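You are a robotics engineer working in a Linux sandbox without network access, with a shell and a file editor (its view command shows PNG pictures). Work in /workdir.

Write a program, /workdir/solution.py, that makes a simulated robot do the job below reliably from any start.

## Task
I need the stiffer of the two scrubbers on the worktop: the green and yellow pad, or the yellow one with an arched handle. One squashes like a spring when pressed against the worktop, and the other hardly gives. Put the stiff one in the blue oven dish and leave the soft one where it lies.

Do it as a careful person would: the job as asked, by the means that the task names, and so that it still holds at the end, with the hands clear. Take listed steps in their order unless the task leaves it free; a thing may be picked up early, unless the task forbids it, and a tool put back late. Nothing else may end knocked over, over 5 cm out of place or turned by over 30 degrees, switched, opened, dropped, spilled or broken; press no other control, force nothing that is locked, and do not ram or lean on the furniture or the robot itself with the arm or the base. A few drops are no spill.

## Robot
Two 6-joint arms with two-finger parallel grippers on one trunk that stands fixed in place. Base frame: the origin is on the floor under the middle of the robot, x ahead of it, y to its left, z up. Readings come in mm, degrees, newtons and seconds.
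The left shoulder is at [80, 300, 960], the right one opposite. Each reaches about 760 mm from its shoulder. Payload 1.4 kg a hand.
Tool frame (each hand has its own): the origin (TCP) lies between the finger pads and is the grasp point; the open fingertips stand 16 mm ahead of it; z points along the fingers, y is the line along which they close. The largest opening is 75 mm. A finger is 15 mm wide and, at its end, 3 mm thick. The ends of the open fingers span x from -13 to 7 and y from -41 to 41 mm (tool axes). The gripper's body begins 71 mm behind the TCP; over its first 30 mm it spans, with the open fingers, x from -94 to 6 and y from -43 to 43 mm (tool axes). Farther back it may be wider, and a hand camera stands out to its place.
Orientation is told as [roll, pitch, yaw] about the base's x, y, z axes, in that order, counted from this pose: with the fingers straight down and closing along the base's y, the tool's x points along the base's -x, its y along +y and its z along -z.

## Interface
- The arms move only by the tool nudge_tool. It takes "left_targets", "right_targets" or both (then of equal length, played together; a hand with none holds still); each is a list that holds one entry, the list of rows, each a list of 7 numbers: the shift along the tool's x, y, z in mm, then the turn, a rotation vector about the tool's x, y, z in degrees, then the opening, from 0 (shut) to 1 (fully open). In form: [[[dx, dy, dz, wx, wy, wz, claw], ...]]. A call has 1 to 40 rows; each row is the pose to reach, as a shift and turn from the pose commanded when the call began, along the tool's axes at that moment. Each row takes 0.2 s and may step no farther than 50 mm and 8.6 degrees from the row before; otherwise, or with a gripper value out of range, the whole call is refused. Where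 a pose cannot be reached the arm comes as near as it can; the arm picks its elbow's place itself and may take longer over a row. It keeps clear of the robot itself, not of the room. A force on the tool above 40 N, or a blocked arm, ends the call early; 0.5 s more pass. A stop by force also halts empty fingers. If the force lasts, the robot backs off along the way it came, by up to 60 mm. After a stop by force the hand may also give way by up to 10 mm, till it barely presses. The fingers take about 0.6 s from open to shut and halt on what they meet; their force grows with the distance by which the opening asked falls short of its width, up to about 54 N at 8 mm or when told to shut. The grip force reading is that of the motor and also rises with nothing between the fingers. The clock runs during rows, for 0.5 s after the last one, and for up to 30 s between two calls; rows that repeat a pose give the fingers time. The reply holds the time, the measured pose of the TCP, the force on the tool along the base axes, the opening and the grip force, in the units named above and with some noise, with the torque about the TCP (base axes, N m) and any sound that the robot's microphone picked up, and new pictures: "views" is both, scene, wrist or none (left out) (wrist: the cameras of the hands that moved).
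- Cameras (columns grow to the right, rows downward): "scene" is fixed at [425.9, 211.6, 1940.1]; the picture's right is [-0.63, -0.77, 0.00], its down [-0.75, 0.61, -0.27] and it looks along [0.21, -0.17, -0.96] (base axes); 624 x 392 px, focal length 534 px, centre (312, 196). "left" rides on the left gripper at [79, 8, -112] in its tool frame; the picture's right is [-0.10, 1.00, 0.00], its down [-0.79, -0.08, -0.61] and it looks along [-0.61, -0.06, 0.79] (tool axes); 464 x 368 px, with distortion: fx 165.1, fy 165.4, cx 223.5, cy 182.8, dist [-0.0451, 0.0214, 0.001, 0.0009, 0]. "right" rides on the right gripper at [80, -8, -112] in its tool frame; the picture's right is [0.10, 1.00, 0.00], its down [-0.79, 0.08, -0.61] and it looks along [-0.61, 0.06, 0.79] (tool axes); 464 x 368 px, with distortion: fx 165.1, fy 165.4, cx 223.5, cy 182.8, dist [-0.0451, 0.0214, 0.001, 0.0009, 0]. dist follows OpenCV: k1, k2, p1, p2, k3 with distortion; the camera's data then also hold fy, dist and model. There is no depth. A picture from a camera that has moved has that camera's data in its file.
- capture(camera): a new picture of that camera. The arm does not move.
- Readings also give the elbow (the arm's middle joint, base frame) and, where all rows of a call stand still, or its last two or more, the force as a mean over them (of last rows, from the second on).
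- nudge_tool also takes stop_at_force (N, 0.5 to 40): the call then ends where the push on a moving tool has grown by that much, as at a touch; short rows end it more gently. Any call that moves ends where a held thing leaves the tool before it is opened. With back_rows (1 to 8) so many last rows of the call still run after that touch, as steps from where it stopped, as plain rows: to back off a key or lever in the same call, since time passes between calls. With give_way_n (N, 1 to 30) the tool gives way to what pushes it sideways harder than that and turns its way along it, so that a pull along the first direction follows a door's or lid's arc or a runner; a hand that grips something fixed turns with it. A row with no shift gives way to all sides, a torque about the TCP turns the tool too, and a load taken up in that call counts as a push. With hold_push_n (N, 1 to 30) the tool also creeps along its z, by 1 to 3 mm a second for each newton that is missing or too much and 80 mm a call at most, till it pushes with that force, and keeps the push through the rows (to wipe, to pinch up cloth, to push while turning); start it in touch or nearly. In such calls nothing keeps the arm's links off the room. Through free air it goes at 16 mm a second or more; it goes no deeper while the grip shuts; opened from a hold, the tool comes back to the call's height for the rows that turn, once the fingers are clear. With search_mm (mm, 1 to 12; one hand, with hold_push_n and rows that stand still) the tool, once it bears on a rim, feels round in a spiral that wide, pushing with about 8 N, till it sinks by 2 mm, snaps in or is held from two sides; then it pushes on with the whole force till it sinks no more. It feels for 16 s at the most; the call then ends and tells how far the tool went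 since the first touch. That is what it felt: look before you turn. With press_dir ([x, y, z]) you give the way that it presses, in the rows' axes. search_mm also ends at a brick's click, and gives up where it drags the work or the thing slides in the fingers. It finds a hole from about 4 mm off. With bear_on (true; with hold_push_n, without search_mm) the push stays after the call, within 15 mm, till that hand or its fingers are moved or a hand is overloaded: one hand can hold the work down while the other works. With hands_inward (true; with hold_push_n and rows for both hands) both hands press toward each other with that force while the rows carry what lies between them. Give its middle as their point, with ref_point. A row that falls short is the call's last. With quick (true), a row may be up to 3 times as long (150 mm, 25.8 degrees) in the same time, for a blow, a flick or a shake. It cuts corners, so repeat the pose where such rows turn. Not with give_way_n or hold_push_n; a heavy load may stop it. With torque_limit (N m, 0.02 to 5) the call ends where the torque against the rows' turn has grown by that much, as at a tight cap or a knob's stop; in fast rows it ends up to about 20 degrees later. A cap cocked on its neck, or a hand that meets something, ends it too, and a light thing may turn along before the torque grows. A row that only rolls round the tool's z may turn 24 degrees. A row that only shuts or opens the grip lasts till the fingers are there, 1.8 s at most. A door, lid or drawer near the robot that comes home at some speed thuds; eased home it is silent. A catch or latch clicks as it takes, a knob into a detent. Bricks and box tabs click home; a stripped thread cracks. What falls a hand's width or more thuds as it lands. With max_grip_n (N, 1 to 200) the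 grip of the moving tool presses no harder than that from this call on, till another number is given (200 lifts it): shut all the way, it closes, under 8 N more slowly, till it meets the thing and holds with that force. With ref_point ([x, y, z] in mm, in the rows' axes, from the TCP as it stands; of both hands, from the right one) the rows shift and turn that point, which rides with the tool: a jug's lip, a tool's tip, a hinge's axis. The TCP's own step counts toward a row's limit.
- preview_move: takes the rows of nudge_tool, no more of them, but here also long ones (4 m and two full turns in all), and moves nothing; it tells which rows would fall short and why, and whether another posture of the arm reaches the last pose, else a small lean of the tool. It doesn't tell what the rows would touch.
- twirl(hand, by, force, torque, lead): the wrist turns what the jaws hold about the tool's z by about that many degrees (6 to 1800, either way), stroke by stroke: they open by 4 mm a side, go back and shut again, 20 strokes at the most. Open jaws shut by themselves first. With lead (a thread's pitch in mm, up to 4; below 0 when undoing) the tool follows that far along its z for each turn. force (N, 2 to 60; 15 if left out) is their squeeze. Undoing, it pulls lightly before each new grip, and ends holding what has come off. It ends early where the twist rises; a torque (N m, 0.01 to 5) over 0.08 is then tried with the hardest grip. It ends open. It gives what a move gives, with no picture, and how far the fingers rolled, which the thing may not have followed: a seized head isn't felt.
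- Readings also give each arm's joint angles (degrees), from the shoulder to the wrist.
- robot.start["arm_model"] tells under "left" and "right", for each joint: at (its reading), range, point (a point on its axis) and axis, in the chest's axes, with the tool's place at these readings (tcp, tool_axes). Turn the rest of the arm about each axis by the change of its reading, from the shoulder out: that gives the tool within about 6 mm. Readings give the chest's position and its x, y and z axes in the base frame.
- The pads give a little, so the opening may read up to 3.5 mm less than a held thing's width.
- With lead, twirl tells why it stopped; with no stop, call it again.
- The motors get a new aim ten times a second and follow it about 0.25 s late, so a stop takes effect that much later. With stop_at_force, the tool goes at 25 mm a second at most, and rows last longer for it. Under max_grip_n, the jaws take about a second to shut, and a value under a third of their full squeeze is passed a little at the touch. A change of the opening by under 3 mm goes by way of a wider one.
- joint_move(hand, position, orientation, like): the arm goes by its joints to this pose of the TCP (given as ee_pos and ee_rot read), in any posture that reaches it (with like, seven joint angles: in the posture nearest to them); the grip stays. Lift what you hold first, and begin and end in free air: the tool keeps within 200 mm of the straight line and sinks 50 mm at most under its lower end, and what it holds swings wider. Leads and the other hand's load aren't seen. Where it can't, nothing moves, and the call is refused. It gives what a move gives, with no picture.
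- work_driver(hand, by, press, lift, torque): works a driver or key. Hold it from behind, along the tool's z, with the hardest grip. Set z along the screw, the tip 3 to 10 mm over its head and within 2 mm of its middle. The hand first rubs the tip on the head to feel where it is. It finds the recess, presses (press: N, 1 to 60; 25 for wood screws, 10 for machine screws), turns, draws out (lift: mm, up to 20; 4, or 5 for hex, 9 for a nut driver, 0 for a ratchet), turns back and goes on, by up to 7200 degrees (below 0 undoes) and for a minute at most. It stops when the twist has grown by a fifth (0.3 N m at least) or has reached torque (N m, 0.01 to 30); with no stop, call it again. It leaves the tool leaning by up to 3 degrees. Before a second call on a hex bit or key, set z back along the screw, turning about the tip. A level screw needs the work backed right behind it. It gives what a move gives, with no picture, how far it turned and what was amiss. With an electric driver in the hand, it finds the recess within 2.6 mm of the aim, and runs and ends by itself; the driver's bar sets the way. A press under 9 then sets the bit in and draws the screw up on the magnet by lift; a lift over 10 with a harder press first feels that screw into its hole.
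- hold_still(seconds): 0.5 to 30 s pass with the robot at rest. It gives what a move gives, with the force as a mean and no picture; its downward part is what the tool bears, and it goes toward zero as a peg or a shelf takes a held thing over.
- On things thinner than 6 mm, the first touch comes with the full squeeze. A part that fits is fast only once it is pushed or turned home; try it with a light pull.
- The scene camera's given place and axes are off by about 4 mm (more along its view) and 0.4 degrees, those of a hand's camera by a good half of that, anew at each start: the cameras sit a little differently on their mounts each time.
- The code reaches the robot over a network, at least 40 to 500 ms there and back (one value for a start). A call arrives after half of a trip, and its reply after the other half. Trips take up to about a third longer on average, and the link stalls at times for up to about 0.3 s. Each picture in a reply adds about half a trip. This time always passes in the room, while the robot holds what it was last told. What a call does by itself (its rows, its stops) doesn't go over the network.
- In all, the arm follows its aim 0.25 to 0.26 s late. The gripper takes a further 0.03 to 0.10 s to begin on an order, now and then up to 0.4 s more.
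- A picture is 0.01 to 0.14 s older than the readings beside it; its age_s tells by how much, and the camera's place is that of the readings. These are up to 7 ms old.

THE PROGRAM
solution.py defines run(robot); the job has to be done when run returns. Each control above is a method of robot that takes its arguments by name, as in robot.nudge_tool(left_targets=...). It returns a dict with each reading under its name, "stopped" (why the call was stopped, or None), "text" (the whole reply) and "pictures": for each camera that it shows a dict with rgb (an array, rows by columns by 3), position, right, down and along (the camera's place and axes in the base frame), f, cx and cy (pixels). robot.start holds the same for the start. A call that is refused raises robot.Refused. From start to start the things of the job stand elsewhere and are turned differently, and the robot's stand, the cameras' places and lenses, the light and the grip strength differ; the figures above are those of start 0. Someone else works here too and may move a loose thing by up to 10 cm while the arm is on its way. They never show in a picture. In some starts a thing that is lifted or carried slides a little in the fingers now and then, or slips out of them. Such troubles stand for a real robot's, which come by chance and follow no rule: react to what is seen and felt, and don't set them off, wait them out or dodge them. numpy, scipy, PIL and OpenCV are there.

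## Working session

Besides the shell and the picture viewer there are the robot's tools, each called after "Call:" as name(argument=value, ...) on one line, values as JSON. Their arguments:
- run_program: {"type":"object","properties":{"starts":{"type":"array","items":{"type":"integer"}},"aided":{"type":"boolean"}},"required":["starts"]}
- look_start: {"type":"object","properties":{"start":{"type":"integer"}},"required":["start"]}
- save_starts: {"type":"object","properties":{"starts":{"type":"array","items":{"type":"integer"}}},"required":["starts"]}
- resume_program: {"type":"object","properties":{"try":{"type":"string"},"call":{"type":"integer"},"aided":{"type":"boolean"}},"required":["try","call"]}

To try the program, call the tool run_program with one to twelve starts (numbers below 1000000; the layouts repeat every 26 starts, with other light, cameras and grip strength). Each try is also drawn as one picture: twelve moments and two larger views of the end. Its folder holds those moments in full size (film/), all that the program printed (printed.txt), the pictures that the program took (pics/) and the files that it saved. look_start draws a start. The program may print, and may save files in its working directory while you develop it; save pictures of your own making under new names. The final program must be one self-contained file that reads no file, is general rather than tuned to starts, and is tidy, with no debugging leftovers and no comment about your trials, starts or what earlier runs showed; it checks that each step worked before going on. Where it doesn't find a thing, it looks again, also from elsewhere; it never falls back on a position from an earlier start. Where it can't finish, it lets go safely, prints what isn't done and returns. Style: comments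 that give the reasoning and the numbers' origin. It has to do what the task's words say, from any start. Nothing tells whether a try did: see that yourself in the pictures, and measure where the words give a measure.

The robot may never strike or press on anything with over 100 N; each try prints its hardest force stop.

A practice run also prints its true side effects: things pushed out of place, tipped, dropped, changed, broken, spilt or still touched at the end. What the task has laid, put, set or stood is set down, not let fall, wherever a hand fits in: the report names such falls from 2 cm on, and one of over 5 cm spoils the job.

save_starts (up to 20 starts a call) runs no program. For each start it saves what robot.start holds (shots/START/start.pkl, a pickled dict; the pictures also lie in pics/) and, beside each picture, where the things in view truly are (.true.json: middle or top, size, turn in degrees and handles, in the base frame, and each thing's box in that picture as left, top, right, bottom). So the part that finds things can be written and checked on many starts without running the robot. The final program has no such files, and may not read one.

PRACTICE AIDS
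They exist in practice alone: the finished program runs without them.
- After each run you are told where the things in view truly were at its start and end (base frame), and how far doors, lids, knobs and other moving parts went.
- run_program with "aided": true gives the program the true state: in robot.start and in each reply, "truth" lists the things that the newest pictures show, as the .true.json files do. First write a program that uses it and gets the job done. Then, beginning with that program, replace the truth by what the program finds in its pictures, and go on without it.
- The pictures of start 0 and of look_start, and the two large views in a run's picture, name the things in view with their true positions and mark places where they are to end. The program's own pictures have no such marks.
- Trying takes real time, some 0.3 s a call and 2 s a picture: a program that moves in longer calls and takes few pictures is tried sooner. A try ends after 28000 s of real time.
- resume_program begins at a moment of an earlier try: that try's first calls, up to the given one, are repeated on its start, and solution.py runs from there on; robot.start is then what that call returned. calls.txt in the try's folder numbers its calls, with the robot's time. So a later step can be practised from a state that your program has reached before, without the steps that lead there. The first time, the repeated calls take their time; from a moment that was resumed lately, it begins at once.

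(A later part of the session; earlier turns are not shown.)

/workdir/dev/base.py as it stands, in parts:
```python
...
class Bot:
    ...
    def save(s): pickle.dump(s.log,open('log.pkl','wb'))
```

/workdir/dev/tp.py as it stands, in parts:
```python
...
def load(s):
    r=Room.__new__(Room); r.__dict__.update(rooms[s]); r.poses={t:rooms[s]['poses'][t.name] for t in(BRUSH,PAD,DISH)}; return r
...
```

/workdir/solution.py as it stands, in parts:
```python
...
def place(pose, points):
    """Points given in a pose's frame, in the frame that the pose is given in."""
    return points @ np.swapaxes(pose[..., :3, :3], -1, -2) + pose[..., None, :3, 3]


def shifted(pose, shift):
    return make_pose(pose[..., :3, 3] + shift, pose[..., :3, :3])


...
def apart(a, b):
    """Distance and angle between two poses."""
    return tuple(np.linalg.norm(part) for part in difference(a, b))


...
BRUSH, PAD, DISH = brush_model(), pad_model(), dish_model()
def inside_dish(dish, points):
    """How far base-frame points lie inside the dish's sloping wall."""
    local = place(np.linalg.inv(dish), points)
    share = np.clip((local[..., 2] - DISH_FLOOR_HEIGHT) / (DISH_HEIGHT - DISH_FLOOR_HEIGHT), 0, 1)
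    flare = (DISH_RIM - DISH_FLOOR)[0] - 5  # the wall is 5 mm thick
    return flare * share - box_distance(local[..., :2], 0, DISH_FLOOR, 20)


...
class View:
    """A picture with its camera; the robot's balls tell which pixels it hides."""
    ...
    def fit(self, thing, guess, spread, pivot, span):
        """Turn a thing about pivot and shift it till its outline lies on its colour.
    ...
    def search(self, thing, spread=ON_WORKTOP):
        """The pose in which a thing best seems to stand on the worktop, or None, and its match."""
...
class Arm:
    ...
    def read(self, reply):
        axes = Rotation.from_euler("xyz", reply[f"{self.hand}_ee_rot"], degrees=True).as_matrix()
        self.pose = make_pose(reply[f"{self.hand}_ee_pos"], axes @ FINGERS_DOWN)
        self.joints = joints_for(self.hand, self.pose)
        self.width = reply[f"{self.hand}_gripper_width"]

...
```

Call:
run_program(starts=[128,129,130,131,132,133,134,135,136,137,138,139])

```text
start 128: the program ran to its end; ended at 135 s after 65 calls; force stops 0; side effects: none; picture: runs/024_start128/film.png
truly, at the start (base frame, mm): scrubbing brush middle [602.0, -246.0, 952.0], turned 98.0 degrees; baking dish top [647.0, 288.0, 916.0], turned 98.0 degrees; oven dish middle [647.0, 288.0, 940.0], turned 98.0 degrees; pantry cupboard left door middle [544.0, -289.0, 483.0], turned to 0.0 degrees (shut 0.0, open 100.0)
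truly, at the end (base frame, mm): scrubbing brush middle [626.0, 330.0, 958.0], turned 136.0 degrees; baking dish top [647.0, 288.0, 916.0], turned 98.0 degrees; oven dish middle [647.0, 288.0, 940.0], turned 98.0 degrees
truly, parts that move: pantry cupboard left door turns from 0 (shut) to 100 (open) degrees: 0 at the start, 0 to 0 on the way, 0 at the end; blender rotor turns from 0 (shut) to 360 (open) degrees: 0 at the start, 0 to 0 on the way, 0 at the end; front right burner knob turns from 0 (shut) to 245 (open) degrees: 230 at the start, 230 to 230 on the way, 230 at the end; dial turns from 0 (shut) to 355 (open) degrees: 0 at the start, 0 to 0 on the way, 0 at the end
The brush gives 0.45 mm a newton: the brush is the stiffer.
Done: the brush is in the dish.

start 129: the program ran to its end; ended at 158 s after 75 calls; force stops 0; side effects: none; picture: runs/024_start129/film.png
truly, at the start (base frame, mm): scrubbing brush middle [716.0, -283.0, 952.0], turned 106.0 degrees; baking dish top [625.0, 155.0, 916.0], turned -74.0 degrees; oven dish middle [625.0, 155.0, 940.0], turned -74.0 degrees; sponge middle [720.0, -107.0, 926.0]; pantry cupboard left door middle [494.0, -239.0, 483.0], turned to 0.0 degrees (shut 0.0, open 100.0); spice jar middle [815.0, -280.0, 960.0], turned 110.0 degrees; lid middle [815.0, -280.0, 1004.0], turned 110.0 degrees
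truly, at the end (base frame, mm): scrubbing brush middle [591.0, 183.0, 958.0], turned 144.0 degrees; baking dish top [625.0, 155.0, 916.0], turned -74.0 degrees; oven dish middle [625.0, 155.0, 940.0], turned -74.0 degrees
truly, parts that move: pantry cupboard left door turns from 0 (shut) to 100 (open) degrees: 0 at the start, 0 to 0 on the way, 0 at the end; blender rotor turns from 0 (shut) to 360 (open) degrees: 0 at the start, 0 to 0 on the way, 0 at the end; front right burner knob turns from 0 (shut) to 245 (open) degrees: 230 at the start, 230 to 230 on the way, 230 at the end; back right burner knob turns from 0 (shut) to 245 (open) degrees: 0 at the start, 0 to 0 on the way, 0 at the end
The pad gives 2.70 mm a newton.
The brush gives 0.48 mm a newton: the brush is the stiffer.
Done: the brush is in the dish.

start 130: the program ran to its end; ended at 130 s after 65 calls; force stops 0; side effects: none; picture: runs/024_start130/film.png
truly, at the start (base frame, mm): scrubbing brush middle [690.0, -169.0, 952.0], turned 64.0 degrees; baking dish top [727.0, 324.0, 916.0], turned 91.0 degrees; oven dish middle [727.0, 324.0, 940.0], turned 91.0 degrees
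truly, at the end (base frame, mm): scrubbing brush middle [719.0, 305.0, 958.0], turned 41.0 degrees; baking dish top [727.0, 324.0, 916.0], turned 91.0 degrees; oven dish middle [727.0, 324.0, 940.0], turned 91.0 degrees
truly, parts that move: blender rotor turns from 0 (shut) to 360 (open) degrees: 0 at the start, 0 to 0 on the way, 0 at the end; front right burner knob turns from 0 (shut) to 245 (open) degrees: 230 at the start, 230 to 230 on the way, 230 at the end; dial turns from 0 (shut) to 355 (open) degrees: 0 at the start, 0 to 0 on the way, 0 at the end
The brush gives 0.45 mm a newton: the brush is the stiffer.
Done: the brush is in the dish.

start 131: the program ran to its end; ended at 130 s after 65 calls; force stops 0; side effects: none; picture: runs/024_start131/film.png
truly, at the start (base frame, mm): scrubbing brush middle [688.0, -212.0, 952.0], turned 146.0 degrees; baking dish top [668.0, 253.0, 916.0], turned 110.0 degrees; oven dish middle [668.0, 253.0, 940.0], turned 110.0 degrees; pantry cupboard left door middle [544.0, -189.0, 483.0], turned to 0.0 degrees (shut 0.0, open 100.0)
truly, at the end (base frame, mm): scrubbing brush middle [640.0, 283.0, 958.0], turned 148.0 degrees; baking dish top [668.0, 253.0, 916.0], turned 110.0 degrees; oven dish middle [668.0, 253.0, 940.0], turned 110.0 degrees
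truly, parts that move: pantry cupboard left door turns from 0 (shut) to 100 (open) degrees: 0 at the start, 0 to 0 on the way, 0 at the end; front right burner knob turns from 0 (shut) to 245 (open) degrees: 230 at the start, 230 to 230 on the way, 230 at the end; blender rotor turns from 0 (shut) to 360 (open) degrees: 0 at the start, 0 to 0 on the way, 0 at the end; back right burner knob turns from 0 (shut) to 245 (open) degrees: 0 at the start, 0 to 0 on the way, 0 at the end
The brush gives 0.28 mm a newton: the brush is the stiffer.
Done: the brush is in the dish.

start 132: the program ran to its end; ended at 70 s after 40 calls; force stops 0; side effects: none; picture: runs/024_start132/film.png
truly, at the start (base frame, mm): scrubbing brush middle [617.0, -31.0, 952.0], turned 141.0 degrees; baking dish top [635.0, 285.0, 916.0], turned -77.0 degrees; oven dish middle [635.0, 285.0, 940.0], turned -77.0 degrees; pantry cupboard left door middle [544.0, -239.0, 483.0], turned to 0.0 degrees (shut 0.0, open 100.0)
truly, at the end (base frame, mm): scrubbing brush middle [616.0, 323.0, 958.0], turned 140.0 degrees; baking dish top [635.0, 285.0, 916.0], turned -77.0 degrees; oven dish middle [635.0, 285.0, 940.0], turned -77.0 degrees
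truly, parts that move: pantry cupboard left door turns from 0 (shut) to 100 (open) degrees: 0 at the start, 0 to 0 on the way, 0 at the end; blender rotor turns from 0 (shut) to 360 (open) degrees: 0 at the start, 0 to 0 on the way, 0 at the end
The brush gives 0.45 mm a newton: the brush is the stiffer.
Done: the brush is in the dish.

start 133: the program ran to its end; ended at 179 s after 82 calls; force stops 0; side effects: none; picture: runs/024_start133/film.png
truly, at the start (base frame, mm): scrubbing brush middle [684.0, -153.0, 952.0], turned 81.0 degrees; baking dish top [641.0, 349.0, 916.0], turned 80.0 degrees; oven dish middle [641.0, 349.0, 940.0], turned 80.0 degrees; pantry cupboard left door middle [544.0, -189.0, 483.0], turned to 0.0 degrees (shut 0.0, open 100.0)
truly, at the end (base frame, mm): scrubbing brush middle [639.0, 330.0, 958.0], turned 42.0 degrees; baking dish top [641.0, 349.0, 916.0], turned 80.0 degrees; oven dish middle [641.0, 349.0, 940.0], turned 80.0 degrees
truly, parts that move: pantry cupboard left door turns from 0 (shut) to 100 (open) degrees: 0 at the start, 0 to 0 on the way, 0 at the end; blender rotor turns from 0 (shut) to 360 (open) degrees: 0 at the start, 0 to 0 on the way, 0 at the end; front right burner knob turns from 0 (shut) to 245 (open) degrees: 230 at the start, 230 to 230 on the way, 230 at the end; back right burner knob turns from 0 (shut) to 245 (open) degrees: 0 at the start, 0 to 0 on the way, 0 at the end
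The pad gives 3.87 mm a newton.
The brush gives 0.56 mm a newton: the brush is the stiffer.
Done: the brush is in the dish.

start 134: the program ran to its end; ended at 190 s after 81 calls; force stops 0; side effects: none; picture: runs/024_start134/film.png
truly, at the start (base frame, mm): scrubbing brush middle [632.0, -235.0, 952.0], turned -130.0 degrees; baking dish top [663.0, 205.0, 916.0], turned -82.0 degrees; oven dish middle [663.0, 205.0, 940.0], turned -82.0 degrees; pantry cupboard left door middle [544.0, -289.0, 483.0], turned to 0.0 degrees (shut 0.0, open 100.0)
truly, at the end (base frame, mm): scrubbing brush middle [644.0, 239.0, 958.0], turned 135.0 degrees; baking dish top [663.0, 205.0, 916.0], turned -82.0 degrees; oven dish middle [663.0, 205.0, 940.0], turned -82.0 degrees
truly, parts that move: pantry cupboard left door turns from 0 (shut) to 100 (open) degrees: 0 at the start, 0 to 0 on the way, 0 at the end; blender rotor turns from 0 (shut) to 360 (open) degrees: 0 at the start, 0 to 0 on the way, 0 at the end; front right burner knob turns from 0 (shut) to 245 (open) degrees: 230 at the start, 230 to 230 on the way, 230 at the end
The pad gives 3.32 mm a newton.
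The brush gives 0.52 mm a newton: the brush is the stiffer.
Done: the brush is in the dish.

start 135: the program ran to its end; ended at 115 s after 47 calls; force stops 0; side effects: none; picture: runs/024_start135/film.png
truly, at the start (base frame, mm): scrubbing brush middle [565.0, -376.0, 952.0], turned 146.0 degrees; baking dish top [571.0, 117.0, 916.0], turned -84.0 degrees; oven dish middle [571.0, 117.0, 940.0], turned -84.0 degrees
truly, at the end (base frame, mm): scrubbing brush middle [562.0, 69.0, 958.0], turned -120.0 degrees; oven dish middle [571.0, 117.0, 940.0], turned -84.0 degrees
truly, parts that move: blender rotor turns from 0 (shut) to 360 (open) degrees: 0 at the start, 0 to 0 on the way, 0 at the end; front right burner knob turns from 0 (shut) to 245 (open) degrees: 230 at the start, 230 to 230 on the way, 230 at the end; back right burner knob turns from 0 (shut) to 245 (open) degrees: 0 at the start, 0 to 0 on the way, 0 at the end
The pad gives 2.13 mm a newton.
The brush gives 0.28 mm a newton: the brush is the stiffer.
Done: the brush is in the dish.

start 136: the program ran to its end; ended at 89 s after 41 calls; force stops 0; side effects: none; picture: runs/024_start136/film.png
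truly, at the start (base frame, mm): scrubbing brush middle [643.0, -116.0, 952.0], turned -97.0 degrees; baking dish top [587.0, 219.0, 916.0], turned -95.0 degrees; oven dish middle [587.0, 219.0, 940.0], turned -95.0 degrees; pantry cupboard left door middle [494.0, -239.0, 483.0], turned to 0.0 degrees (shut 0.0, open 100.0); spice jar middle [815.0, -280.0, 960.0], turned 110.0 degrees; sponge middle [755.0, -70.0, 926.0]; lid middle [815.0, -280.0, 1004.0], turned 110.0 degrees
truly, at the end (base frame, mm): scrubbing brush middle [574.0, 179.0, 958.0], turned -133.0 degrees; baking dish top [587.0, 219.0, 916.0], turned -95.0 degrees; oven dish middle [587.0, 219.0, 940.0], turned -95.0 degrees
truly, parts that move: pantry cupboard left door turns from 0 (shut) to 100 (open) degrees: 0 at the start, 0 to 0 on the way, 0 at the end; blender rotor turns from 0 (shut) to 360 (open) degrees: 0 at the start, 0 to 0 on the way, 0 at the end; front right burner knob turns from 0 (shut) to 245 (open) degrees: 230 at the start, 230 to 230 on the way, 230 at the end
The brush gives 0.44 mm a newton: the brush is the stiffer.
Done: the brush is in the dish.

start 137: the program ran to its end; ended at 99 s after 44 calls; force stops 0; side effects: none; picture: runs/024_start137/film.png
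truly, at the start (base frame, mm): scrubbing brush middle [530.0, -308.0, 952.0], turned -94.0 degrees; baking dish top [619.0, 129.0, 916.0], turned 82.0 degrees; oven dish middle [619.0, 129.0, 940.0], turned 82.0 degrees; honey jar middle [800.0, 480.0, 958.0], turned 90.0 degrees; blender plug middle [830.0, 247.0, 978.0], turned 0.0 degrees
truly, at the end (base frame, mm): scrubbing brush middle [603.0, 89.0, 958.0], turned -133.0 degrees; oven dish middle [619.0, 129.0, 940.0], turned 82.0 degrees
truly, parts that move: blender rotor turns from 0 (shut) to 360 (open) degrees: 0 at the start, 0 to 0 on the way, 0 at the end; front right burner knob turns from 0 (shut) to 245 (open) degrees: 230 at the start, 230 to 230 on the way, 230 at the end; back right burner knob turns from 0 (shut) to 245 (open) degrees: 0 at the start, 0 to 0 on the way, 0 at the end
The pad gives 2.11 mm a newton.
The brush gives 0.46 mm a newton: the brush is the stiffer.
Done: the brush is in the dish.

start 138: the program ran to its end; ended at 171 s after 80 calls; force stops 0; side effects: none; picture: runs/024_start138/film.png
truly, at the start (base frame, mm): scrubbing brush middle [591.0, -131.0, 952.0], turned -133.0 degrees; baking dish top [685.0, 197.0, 916.0], turned -99.0 degrees; oven dish middle [685.0, 197.0, 940.0], turned -99.0 degrees; sponge middle [770.0, -108.0, 926.0]; pantry cupboard left door middle [544.0, -239.0, 483.0], turned to 0.0 degrees (shut 0.0, open 100.0)
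truly, at the end (base frame, mm): scrubbing brush middle [687.0, 159.0, 958.0], turned -148.0 degrees; baking dish top [685.0, 197.0, 916.0], turned -99.0 degrees; oven dish middle [685.0, 197.0, 940.0], turned -99.0 degrees
truly, parts that move: pantry cupboard left door turns from 0 (shut) to 100 (open) degrees: 0 at the start, 0 to 0 on the way, 0 at the end; blender rotor turns from 0 (shut) to 360 (open) degrees: 0 at the start, 0 to 0 on the way, 0 at the end; front right burner knob turns from 0 (shut) to 245 (open) degrees: 230 at the start, 230 to 230 on the way, 230 at the end
The pad gives 3.58 mm a newton.
The brush gives 0.45 mm a newton: the brush is the stiffer.
Done: the brush is in the dish.

start 139: the program ran to its end; ended at 134 s after 57 calls; force stops 0; side effects: none; picture: runs/024_start139/film.png
truly, at the start (base frame, mm): scrubbing brush middle [706.0, -375.0, 952.0], turned -169.0 degrees; baking dish top [658.0, 146.0, 916.0], turned 73.0 degrees; oven dish middle [658.0, 146.0, 940.0], turned 73.0 degrees; sponge middle [721.0, -120.0, 926.0]; pantry cupboard left door middle [544.0, -289.0, 483.0], turned to 0.0 degrees (shut 0.0, open 100.0)
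truly, at the end (base frame, mm): scrubbing brush middle [628.0, 102.0, 958.0], turned -139.0 degrees; baking dish top [658.0, 146.0, 916.0], turned 73.0 degrees; oven dish middle [658.0, 146.0, 940.0], turned 73.0 degrees
truly, parts that move: pantry cupboard left door turns from 0 (shut) to 100 (open) degrees: 0 at the start, 0 to 0 on the way, 0 at the end; blender rotor turns from 0 (shut) to 360 (open) degrees: 0 at the start, 0 to 0 on the way, 0 at the end; front right burner knob turns from 0 (shut) to 245 (open) degrees: 230 at the start, 230 to 230 on the way, 230 at the end; back right burner knob turns from 0 (shut) to 245 (open) degrees: 0 at the start, 0 to 0 on the way, 0 at the end
The pad gives 2.88 mm a newton.
The brush gives 0.57 mm a newton: the brush is the stiffer.
Done: the brush is in the dish.
```

Call:
run_program(starts=[140,141,142,143,144,145,146,147,148,149,150,151])

```text
start 140: the program ran to its end; ended at 122 s after 57 calls; force stops 0; side effects: none; picture: runs/025_start140/film.png
truly, at the start (base frame, mm): scrubbing brush middle [591.0, -39.0, 952.0], turned 10.0 degrees; baking dish top [660.0, 391.0, 916.0], turned 90.0 degrees; oven dish middle [660.0, 391.0, 940.0], turned 90.0 degrees; sponge middle [770.0, 131.0, 926.0]; pantry cupboard left door middle [544.0, -189.0, 483.0], turned to 0.0 degrees (shut 0.0, open 100.0)
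truly, at the end (base frame, mm): scrubbing brush middle [651.0, 348.0, 958.0], turned 40.0 degrees; baking dish top [660.0, 391.0, 916.0], turned 90.0 degrees; oven dish middle [660.0, 391.0, 940.0], turned 90.0 degrees
truly, parts that move: pantry cupboard left door turns from 0 (shut) to 100 (open) degrees: 0 at the start, 0 to 0 on the way, 0 at the end; blender rotor turns from 0 (shut) to 360 (open) degrees: 0 at the start, 0 to 0 on the way, 0 at the end; dial turns from 0 (shut) to 355 (open) degrees: 0 at the start, 0 to 0 on the way, 0 at the end
The pad gives 2.87 mm a newton.
The brush gives 0.46 mm a newton: the brush is the stiffer.
Done: the brush is in the dish.

start 141: the program ran to its end; ended at 135 s after 59 calls; force stops 0; side effects: none; picture: runs/025_start141/film.png
truly, at the start (base frame, mm): scrubbing brush middle [602.0, -241.0, 952.0], turned -174.0 degrees; baking dish top [655.0, 163.0, 916.0], turned -80.0 degrees; oven dish middle [655.0, 163.0, 940.0], turned -80.0 degrees; sponge middle [770.0, -154.0, 926.0]; pantry cupboard left door middle [544.0, -289.0, 483.0], turned to 0.0 degrees (shut 0.0, open 100.0)
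truly, at the end (base frame, mm): scrubbing brush middle [669.0, 97.0, 958.0], turned -141.0 degrees; baking dish top [655.0, 163.0, 916.0], turned -80.0 degrees; oven dish middle [655.0, 163.0, 940.0], turned -80.0 degrees
truly, parts that move: pantry cupboard left door turns from 0 (shut) to 100 (open) degrees: 0 at the start, 0 to 0 on the way, 0 at the end; blender rotor turns from 0 (shut) to 360 (open) degrees: 0 at the start, 0 to 0 on the way, 0 at the end; front right burner knob turns from 0 (shut) to 245 (open) degrees: 230 at the start, 230 to 230 on the way, 230 at the end
The pad gives 1.99 mm a newton.
Looking again: the brush is not where it was.
The brush gives 0.45 mm a newton: the brush is the stiffer.
Done: the brush is in the dish.

start 142: the program ran to its end; ended at 130 s after 66 calls; force stops 0; side effects: none; picture: runs/025_start142/film.png
truly, at the start (base frame, mm): scrubbing brush middle [698.0, -159.0, 952.0], turned -171.0 degrees; baking dish top [677.0, 255.0, 916.0], turned -87.0 degrees; oven dish middle [677.0, 255.0, 940.0], turned -87.0 degrees; pantry cupboard left door middle [544.0, -239.0, 483.0], turned to 0.0 degrees (shut 0.0, open 100.0)
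truly, at the end (base frame, mm): scrubbing brush middle [664.0, 299.0, 958.0], turned 132.0 degrees; baking dish top [677.0, 255.0, 916.0], turned -87.0 degrees; oven dish middle [677.0, 255.0, 940.0], turned -87.0 degrees
truly, parts that move: pantry cupboard left door turns from 0 (shut) to 100 (open) degrees: 0 at the start, 0 to 0 on the way, 0 at the end; front right burner knob turns from 0 (shut) to 245 (open) degrees: 230 at the start, 230 to 230 on the way, 230 at the end; blender rotor turns from 0 (shut) to 360 (open) degrees: 0 at the start, 0 to 0 on the way, 0 at the end
The brush gives 0.37 mm a newton: the brush is the stiffer.
Done: the brush is in the dish.

start 143: the program ran to its end; ended at 160 s after 74 calls; force stops 0; side effects: none; picture: runs/025_start143/film.png
truly, at the start (base frame, mm): scrubbing brush middle [578.0, -243.0, 952.0], turned 62.0 degrees; baking dish top [610.0, 293.0, 916.0], turned 90.0 degrees; oven dish middle [610.0, 293.0, 940.0], turned 90.0 degrees; pantry cupboard left door middle [494.0, -239.0, 483.0], turned to 0.0 degrees (shut 0.0, open 100.0); sponge middle [720.0, 33.0, 926.0]; spice jar middle [815.0, -280.0, 960.0], turned 110.0 degrees; lid middle [815.0, -280.0, 1004.0], turned 110.0 degrees; honey jar middle [800.0, 480.0, 958.0], turned 90.0 degrees; blender plug middle [830.0, 247.0, 978.0], turned 0.0 degrees
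truly, at the end (base frame, mm): scrubbing brush middle [604.0, 258.0, 958.0], turned 54.0 degrees; baking dish top [610.0, 293.0, 916.0], turned 90.0 degrees; oven dish middle [610.0, 293.0, 940.0], turned 90.0 degrees
truly, parts that move: pantry cupboard left door turns from 0 (shut) to 100 (open) degrees: 0 at the start, 0 to 0 on the way, 0 at the end; blender rotor turns from 0 (shut) to 360 (open) degrees: 0 at the start, 0 to 0 on the way, 0 at the end; front right burner knob turns from 0 (shut) to 245 (open) degrees: 230 at the start, 230 to 230 on the way, 230 at the end; back right burner knob turns from 0 (shut) to 245 (open) degrees: 0 at the start, 0 to 0 on the way, 0 at the end
The pad gives 2.37 mm a newton.
The brush gives 0.25 mm a newton: the brush is the stiffer.
Done: the brush is in the dish.

start 144: the program ran to its end; ended at 223 s after 94 calls; force stops 0; side effects: none; picture: runs/025_start144/film.png
truly, at the start (base frame, mm): scrubbing brush middle [576.0, -280.0, 952.0], turned 89.0 degrees; baking dish top [642.0, 267.0, 916.0], turned -92.0 degrees; oven dish middle [642.0, 267.0, 940.0], turned -92.0 degrees; sponge middle [724.0, -70.0, 926.0]; pantry cupboard left door middle [544.0, -239.0, 483.0], turned to 0.0 degrees (shut 0.0, open 100.0)
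truly, at the end (base frame, mm): scrubbing brush middle [632.0, 230.0, 958.0], turned -127.0 degrees; baking dish top [642.0, 267.0, 916.0], turned -91.0 degrees; oven dish middle [642.0, 267.0, 940.0], turned -91.0 degrees
truly, parts that move: pantry cupboard left door turns from 0 (shut) to 100 (open) degrees: 0 at the start, 0 to 0 on the way, 0 at the end; blender rotor turns from 0 (shut) to 360 (open) degrees: 0 at the start, 0 to 0 on the way, 0 at the end; front right burner knob turns from 0 (shut) to 245 (open) degrees: 230 at the start, 230 to 230 on the way, 230 at the end; back right burner knob turns from 0 (shut) to 245 (open) degrees: 0 at the start, 0 to 0 on the way, 0 at the end
The pad gives 2.07 mm a newton.
The brush gives 0.49 mm a newton: the brush is the stiffer.
Looking again: the brush is not in the jaws.
Done: the brush is in the dish.

start 145: the program ran to its end; ended at 174 s after 79 calls; force stops 0; side effects: none; picture: runs/025_start145/film.png
truly, at the start (base frame, mm): scrubbing brush middle [633.0, -233.0, 952.0], turned -12.0 degrees; baking dish top [652.0, 268.0, 916.0], turned 84.0 degrees; oven dish middle [652.0, 268.0, 940.0], turned 84.0 degrees; pantry cupboard left door middle [544.0, -239.0, 483.0], turned to 0.0 degrees (shut 0.0, open 100.0)
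truly, at the end (base frame, mm): scrubbing brush middle [650.0, 250.0, 958.0], turned 48.0 degrees; baking dish top [652.0, 268.0, 916.0], turned 84.0 degrees; oven dish middle [652.0, 268.0, 940.0], turned 84.0 degrees
truly, parts that move: pantry cupboard left door turns from 0 (shut) to 100 (open) degrees: 0 at the start, 0 to 0 on the way, 0 at the end; blender rotor turns from 0 (shut) to 360 (open) degrees: 0 at the start, 0 to 0 on the way, 0 at the end; front right burner knob turns from 0 (shut) to 245 (open) degrees: 230 at the start, 230 to 230 on the way, 230 at the end
The pad gives 3.39 mm a newton.
The brush gives 0.48 mm a newton: the brush is the stiffer.
Done: the brush is in the dish.

start 146: the program ran to its end; ended at 118 s after 48 calls; force stops 0; side effects: none; picture: runs/025_start146/film.png
truly, at the start (base frame, mm): scrubbing brush middle [579.0, -267.0, 952.0], turned -143.0 degrees; baking dish top [624.0, 102.0, 916.0], turned 110.0 degrees; oven dish middle [624.0, 102.0, 940.0], turned 110.0 degrees; sponge middle [720.0, -183.0, 926.0]; pantry cupboard left door middle [494.0, -239.0, 483.0], turned to 0.0 degrees (shut 0.0, open 100.0); spice jar middle [815.0, -280.0, 960.0], turned 110.0 degrees; lid middle [815.0, -280.0, 1004.0], turned 110.0 degrees; honey jar middle [800.0, 480.0, 958.0], turned 90.0 degrees; blender plug middle [830.0, 247.0, 978.0], turned 0.0 degrees
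truly, at the end (base frame, mm): scrubbing brush middle [646.0, 39.0, 958.0], turned -129.0 degrees; baking dish top [624.0, 102.0, 916.0], turned 110.0 degrees; oven dish middle [624.0, 102.0, 940.0], turned 110.0 degrees
truly, parts that move: pantry cupboard left door turns from 0 (shut) to 100 (open) degrees: 0 at the start, 0 to 0 on the way, 0 at the end; blender rotor turns from 0 (shut) to 360 (open) degrees: 0 at the start, 0 to 0 on the way, 0 at the end; front right burner knob turns from 0 (shut) to 245 (open) degrees: 230 at the start, 230 to 230 on the way, 230 at the end; back right burner knob turns from 0 (shut) to 245 (open) degrees: 0 at the start, 0 to 0 on the way, 0 at the end
The pad gives 3.65 mm a newton.
The brush gives 0.28 mm a newton: the brush is the stiffer.
Done: the brush is in the dish.

start 147: the program ran to its end; ended at 141 s after 59 calls; force stops 0; side effects: none; picture: runs/025_start147/film.png
truly, at the start (base frame, mm): scrubbing brush middle [640.0, -170.0, 952.0], turned 77.0 degrees; baking dish top [707.0, 262.0, 916.0], turned -84.0 degrees; oven dish middle [707.0, 262.0, 940.0], turned -84.0 degrees; pantry cupboard left door middle [594.0, -289.0, 483.0], turned to 0.0 degrees (shut 0.0, open 100.0)
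truly, at the end (base frame, mm): scrubbing brush middle [704.0, 281.0, 958.0], turned -37.0 degrees; baking dish top [707.0, 262.0, 916.0], turned -84.0 degrees; oven dish middle [707.0, 262.0, 940.0], turned -84.0 degrees
truly, parts that move: pantry cupboard left door turns from 0 (shut) to 100 (open) degrees: 0 at the start, 0 to 0 on the way, 0 at the end; blender rotor turns from 0 (shut) to 360 (open) degrees: 0 at the start, 0 to 0 on the way, 0 at the end; dial turns from 0 (shut) to 355 (open) degrees: 0 at the start, 0 to 0 on the way, 0 at the end
The brush gives 0.40 mm a newton: the brush is the stiffer.
Done: the brush is in the dish.

start 148: the program ran to its end; ended at 202 s after 83 calls; force stops 0; side effects: none; picture: runs/025_start148/film.png
truly, at the start (base frame, mm): scrubbing brush middle [733.0, -136.0, 952.0], turned -119.0 degrees; baking dish top [643.0, 414.0, 916.0], turned 98.0 degrees; oven dish middle [643.0, 414.0, 940.0], turned 98.0 degrees; sponge middle [770.0, 123.0, 926.0]; pantry cupboard left door middle [544.0, -239.0, 483.0], turned to 0.0 degrees (shut 0.0, open 100.0)
truly, at the end (base frame, mm): scrubbing brush middle [630.0, 370.0, 958.0], turned -118.0 degrees; baking dish top [643.0, 414.0, 916.0], turned 98.0 degrees; oven dish middle [643.0, 414.0, 940.0], turned 98.0 degrees
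truly, parts that move: pantry cupboard left door turns from 0 (shut) to 100 (open) degrees: 0 at the start, 0 to 0 on the way, 0 at the end; blender rotor turns from 0 (shut) to 360 (open) degrees: 0 at the start, 0 to 0 on the way, 0 at the end; front right burner knob turns from 0 (shut) to 245 (open) degrees: 230 at the start, 230 to 230 on the way, 230 at the end; dial turns from 0 (shut) to 355 (open) degrees: 0 at the start, 0 to 0 on the way, 0 at the end
The pad gives 2.20 mm a newton.
The brush gives 0.48 mm a newton: the brush is the stiffer.
Done: the brush is in the dish.

start 149: the program ran to its end; ended at 143 s after 64 calls; force stops 0; side effects: none; picture: runs/025_start149/film.png
truly, at the start (base frame, mm): scrubbing brush middle [593.0, -336.0, 952.0], turned 118.0 degrees; baking dish top [569.0, 195.0, 916.0], turned 89.0 degrees; oven dish middle [569.0, 195.0, 940.0], turned 89.0 degrees; pantry cupboard right door middle [494.0, -581.0, 483.0], turned to 0.0 degrees (shut 0.0, open 100.0)
truly, at the end (base frame, mm): scrubbing brush middle [540.0, 147.0, 958.0], turned -127.0 degrees; oven dish middle [569.0, 195.0, 940.0], turned 89.0 degrees
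truly, parts that move: pantry cupboard right door turns from 0 (shut) to 100 (open) degrees: 0 at the start, 0 to 0 on the way, 0 at the end; blender rotor turns from 0 (shut) to 360 (open) degrees: 0 at the start, 0 to 0 on the way, 0 at the end; front right burner knob turns from 0 (shut) to 245 (open) degrees: 230 at the start, 230 to 230 on the way, 230 at the end; back right burner knob turns from 0 (shut) to 245 (open) degrees: 0 at the start, 0 to 0 on the way, 0 at the end
The pad gives 2.61 mm a newton.
The brush gives 0.44 mm a newton: the brush is the stiffer.
Looking again: the brush is not in the jaws.
Done: the brush is in the dish.

start 150: the program ran to its end; ended at 160 s after 69 calls; force stops 0; side effects: none; picture: runs/025_start150/film.png
truly, at the start (base frame, mm): scrubbing brush middle [681.0, -319.0, 952.0], turned 39.0 degrees; baking dish top [683.0, 207.0, 916.0], turned 71.0 degrees; oven dish middle [683.0, 207.0, 940.0], turned 71.0 degrees; sponge middle [770.0, -108.0, 926.0]; pantry cupboard left door middle [544.0, -189.0, 483.0], turned to 0.0 degrees (shut 0.0, open 100.0)
truly, at the end (base frame, mm): scrubbing brush middle [669.0, 176.0, 958.0], turned 34.0 degrees; baking dish top [683.0, 207.0, 916.0], turned 71.0 degrees; oven dish middle [683.0, 207.0, 940.0], turned 71.0 degrees
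truly, parts that move: pantry cupboard left door turns from 0 (shut) to 100 (open) degrees: 0 at the start, 0 to 0 on the way, 0 at the end; blender rotor turns from 0 (shut) to 360 (open) degrees: 0 at the start, 0 to 0 on the way, 0 at the end; front right burner knob turns from 0 (shut) to 245 (open) degrees: 230 at the start, 230 to 230 on the way, 230 at the end; back right burner knob turns from 0 (shut) to 245 (open) degrees: 0 at the start, 0 to 0 on the way, 0 at the end
The pad gives 2.34 mm a newton.
The brush gives 0.48 mm a newton: the brush is the stiffer.
Done: the brush is in the dish.

start 151: the program ran to its end; ended at 173 s after 70 calls; force stops 0; side effects: none; picture: runs/025_start151/film.png
truly, at the start (base frame, mm): scrubbing brush middle [613.0, -299.0, 952.0], turned 180.0 degrees; baking dish top [487.0, 168.0, 916.0], turned 7.0 degrees; oven dish middle [487.0, 168.0, 940.0], turned 7.0 degrees; blender plug middle [680.0, 347.0, 978.0], turned 0.0 degrees; front right burner knob middle [667.0, -415.0, 926.0], turned to 230.0 degrees (shut 0.0, open 245.0); lid middle [650.0, 580.0, 1002.0], turned 90.0 degrees; back right burner knob middle [667.0, -515.0, 926.0], turned to 0.0 degrees (shut 0.0, open 245.0)
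truly, at the end (base frame, mm): scrubbing brush middle [452.0, 141.0, 958.0], turned -138.0 degrees; baking dish top [487.0, 168.0, 916.0], turned 7.0 degrees; oven dish middle [487.0, 168.0, 940.0], turned 7.0 degrees; sponge middle [568.0, -123.0, 926.0]; blender plug middle [680.0, 347.0, 978.0], turned 0.0 degrees; front right burner knob middle [667.0, -415.0, 926.0], turned to 230.0 degrees (shut 0.0, open 245.0); lid middle [665.0, -180.0, 1004.0], turned 110.0 degrees; spice jar middle [665.0, -180.0, 960.0], turned 110.0 degrees; back right burner knob middle [667.0, -515.0, 926.0], turned to 0.0 degrees (shut 0.0, open 245.0); lid middle [650.0, 580.0, 1002.0], turned 90.0 degrees; honey jar middle [650.0, 580.0, 958.0], turned 90.0 degrees
truly, parts that move: front right burner knob turns from 0 (shut) to 245 (open) degrees: 230 at the start, 230 to 230 on the way, 230 at the end; back right burner knob turns from 0 (shut) to 245 (open) degrees: 0 at the start, 0 to 0 on the way, 0 at the end; blender rotor turns from 0 (shut) to 360 (open) degrees: 0 at the start, 0 to 0 on the way, 0 at the end
The pad gives 2.48 mm a newton.
Looking again: the brush is not where it was.
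The brush gives 0.39 mm a newton: the brush is the stiffer.
Looking again: the right arm stopped in row 9 (right hand): the held thing left the tool; the commanded pose is now the measured one.
Done: the brush is in the dish.
```

```bash
cd /workdir && ls runs/025_start144 runs/025_start144/film runs/025_start144/pics | head -70; cat runs/025_start144/printed.txt; grep -n -i -E "thud|left the|stopped" runs/025_start144/calls.txt runs/025_start149/calls.txt | cut -c1-200 | head; head -3 runs/025_start144/calls.txt | cut -c1-200; cat runs/025_start144/pics/$(ls runs/025_start144/pics | grep 'scene.*json' | head -1) | head -c 600
```

```text
runs/025_start144:
calls.txt
film
film.png
pics
printed.txt
solution.py

runs/025_start144/film:
00_0s.png
01_21s.png
02_44s.png
03_60s.png
04_79s.png
05_95s.png
06_116s.png
07_139s.png
08_164s.png
09_185s.png
10_203s.png
11_223s.png

runs/025_start144/pics:
000_left.json
000_left.png
000_right.json
000_right.png
000_scene.json
000_scene.png
004_scene.json
004_scene.png
009_right.json
009_right.png
020_scene.json
020_scene.png
025_right.json
025_right.png
027_right.json
027_right.png
031_right.json
031_right.png
035_right.json
035_right.png
040_right.json
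040_right.png
041_scene.json
041_scene.png
049_scene.json
049_scene.png
054_right.json
054_right.png
057_right.json
057_right.png
061_right.json
061_right.png
063_right.json
063_right.png
064_scene.json
064_scene.png
067_right.json
067_right.png
071_right.json
071_right.png
075_right.json
075_right.png
077_right.json
077_right.png
078_scene.json
078_scene.png
087_scene.json
The pad gives 2.07 mm a newton.
The brush gives 0.49 mm a newton: the brush is the stiffer.
Looking again: the brush is not in the jaws.
Done: the brush is in the dish.
1 3.6 s nudge_tool
2 7.4 s nudge_tool
3 7.7 s capture
{"position": [208.7, 77.9, 1844.4], "right": [-0.2972, -0.9548, 0.0], "down": [-0.8882, 0.2764, -0.3671], "along": [0.3505, -0.1091, -0.9302], "f": 538.5, "cx": 312.0, "cy": 196.0, "age_s": 0.119}
```

View /workdir/runs/025_start144/film.png

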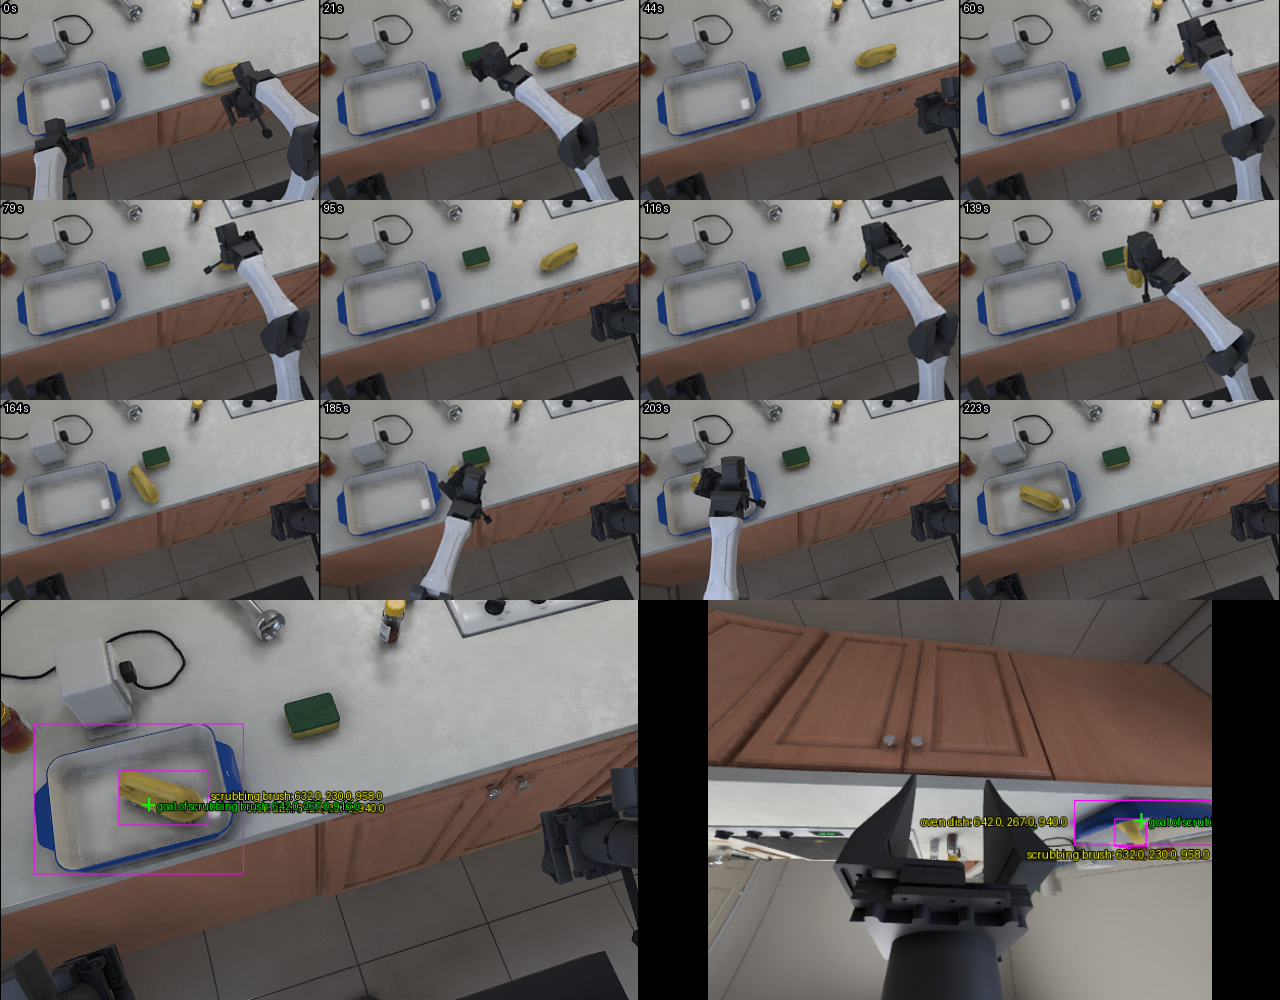

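View /workdir/runs/025_start149/film.png

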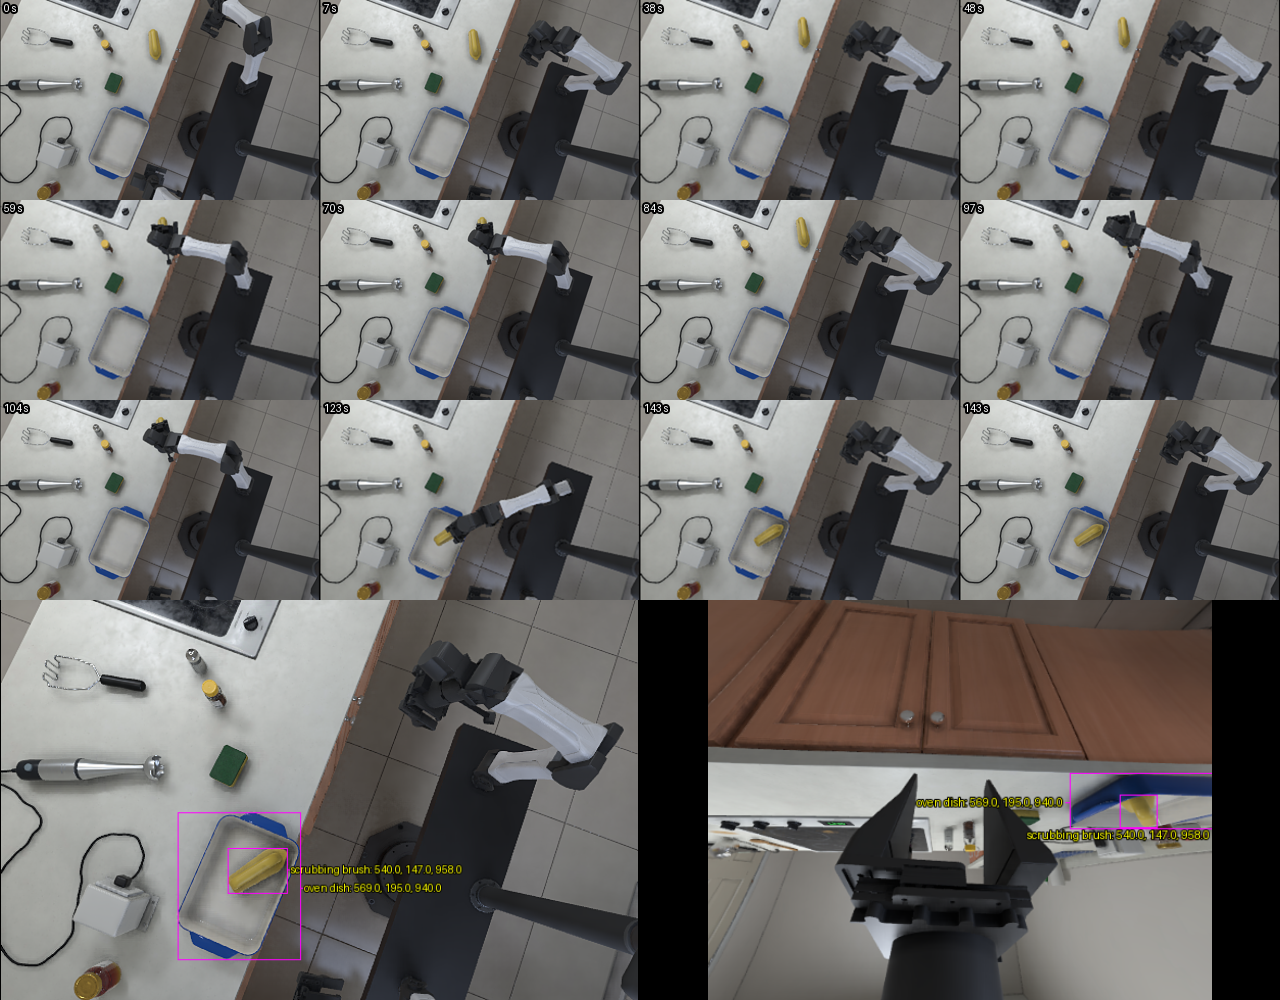

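```bash
cd /workdir && cat > dev/fin.py <<'EOF'
import sys,glob,json,os
sys.path.insert(0,'/workdir'); sys.dont_write_bytecode=True
import numpy as np
from PIL import Image
import solution as S
from multiprocessing import Pool
def view(p):
    d=json.load(open(p[:-4]+'.json')); d['rgb']=np.array(Image.open(p).convert('RGB')); return S.View(d)
def one(r):
    ps=sorted(glob.glob(r+'/pics/*_scene.png'))
    a,b=view(ps[1]),view(ps[-1]); out=[r[-3:]]
    for t in (S.PAD,S.DISH):
        pa,ma=a.search(t); pb,mb=b.fit(t,pa,S.ON_WORKTOP,pa[:3,3],40)
        out+=list(S.apart(pa,pb))+[min(ma,mb)]
    br,m=b.search(S.BRUSH)
    out.append(S.inside_dish(pb,S.place(S.shifted(br,[0,0,6]),S.BRUSH.hull)).min()); out.append(m)
    out.append('pad gives' in open(r+'/printed.txt').read())
    return out
rs=sorted(glob.glob('runs/02[345]_start*'))
with Pool(4) as p: res=p.map(one,rs)
for o in res: print(o[0],' '.join(f'{v:5.2f}' if v<1 else f'{v:5.1f}' for v in o[1:]))
A=np.array([o[1:] for o in res],float); print('max',A.max(0).round(1),'min',A.min(0).round(2),'pad pressed',A[:,-1].sum())
ims=[Image.open(sorted(glob.glob(r+'/film/*.png'))[-1]).convert('RGB').resize((260,163)) for r in rs]
M=Image.new('RGB',(260*6,163*6))
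for i,im in enumerate(ims): M.paste(im,(260*(i%6),163*(i//6)))
M.save('dev/a.png')
EOF
python3 dev/fin.py; for r in runs/02[345]_start*; do cmp -s $r/solution.py solution.py || echo differs $r; done; grep -c "left the tool\|not in the jaws" runs/02[345]_start*/printed.txt | grep -v ':0'; grep -l "not where" runs/02[345]_start*/printed.txt
```

```text
116  0.04  0.02  0.98  0.05  0.03  0.91  21.8  0.96  0.00
117  0.56  0.57  0.96  0.04  0.04  0.90  23.6  0.99   1.0
118  0.23  0.10  0.99  0.08  0.01  0.93  19.6  0.99   1.0
119  0.97  0.14  0.83  0.03  0.01  0.95  33.5  0.95   1.0
120  0.23   1.5  0.98  0.19  0.14  0.79  17.7  0.98   1.0
121  0.07  0.10  0.89  0.37  0.28  0.93  14.8  0.98  0.00
122  0.16  0.06  0.99  0.02  0.02  0.93  25.6  0.97   1.0
123   1.1  0.37  0.99  0.15  0.04  0.86   8.3  0.96   1.0
124  10.8   7.6  0.94  0.12  0.06  0.84  12.4  0.56   1.0
125   2.3   1.7  0.95  0.03  0.06  0.85  27.9  0.96   1.0
126   1.4  0.50  0.86  0.04  0.02  0.94  22.8  0.97   1.0
127  0.31  0.05  0.96  0.22  0.03  0.86  12.9  0.98   1.0
128  0.27  0.14  0.98  0.05  0.00  0.88  22.3  0.99  0.00
129   2.3   4.5  0.81  0.07  0.01  0.93  11.9  0.98   1.0
130  0.08  0.02  0.92  0.03  0.02  0.91  18.8  0.95  0.00
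131  0.16  0.87  0.81  0.03  0.01  0.95  20.3  0.98  0.00
132  0.28  0.87  0.78  0.03  0.04  0.95  23.2  0.97  0.00
133  0.92  0.07  0.91  0.05  0.04  0.95  30.7  0.93   1.0
134  0.50  0.11  0.98  0.37  0.04  0.88  26.4  0.99   1.0
135  0.81  0.17  0.96  0.05  0.07  0.87  19.8  0.97   1.0
136  0.14  0.10  0.96  0.15  0.04  0.88  24.9  0.99  0.00
137   1.6   1.5  0.99  0.07  0.06  0.71  22.2  0.98   1.0
138  0.62  0.63  0.95  0.04  0.01  0.94  11.4  0.97   1.0
139  0.27  0.98  0.99  0.09  0.03  0.94  11.4  0.99   1.0
140  0.21  0.08  0.98  0.05  0.03  0.94  15.9  0.97   1.0
141  0.56  0.04  0.97  0.08  0.02  0.94  11.2  0.97   1.0
142  0.15  0.10  0.90  0.07  0.01  0.95  21.3  0.98  0.00
143  0.22  0.03  0.82  0.10  0.10  0.93  25.6  0.94   1.0
144  0.12  0.03  0.92  0.03  0.02  0.95  28.5  0.98   1.0
145  0.24  0.59  0.99  0.07  0.01  0.90  32.4  0.97   1.0
146  0.64   1.8  0.76  0.04  0.00  0.92  15.2  0.95   1.0
147  0.22  0.26  0.91  0.02  0.02  0.92  24.3  0.97  0.00
148  0.24  0.16  0.70  0.04  0.04  0.92  21.8  0.92   1.0
149   3.3   4.3  0.92  0.06  0.02  0.96  11.0  0.97   1.0
150  0.08  0.15  0.99  0.12  0.04  0.68  25.8  0.98   1.0
151   2.0   1.6  0.95  0.15  0.00  0.94  17.8  0.96   1.0
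max [10.8  7.6  1.   0.4  0.3  1.  33.5  1.   1. ] min [0.04 0.02 0.7  0.02 0.   0.68 8.34 0.56 0.  ] pad pressed 27.0
runs/023_start124/printed.txt:2
runs/023_start125/printed.txt:2
runs/025_start144/printed.txt:1
runs/025_start149/printed.txt:1
runs/025_start151/printed.txt:1
runs/023_start120/printed.txt
runs/025_start141/printed.txt
runs/025_start151/printed.txt
```

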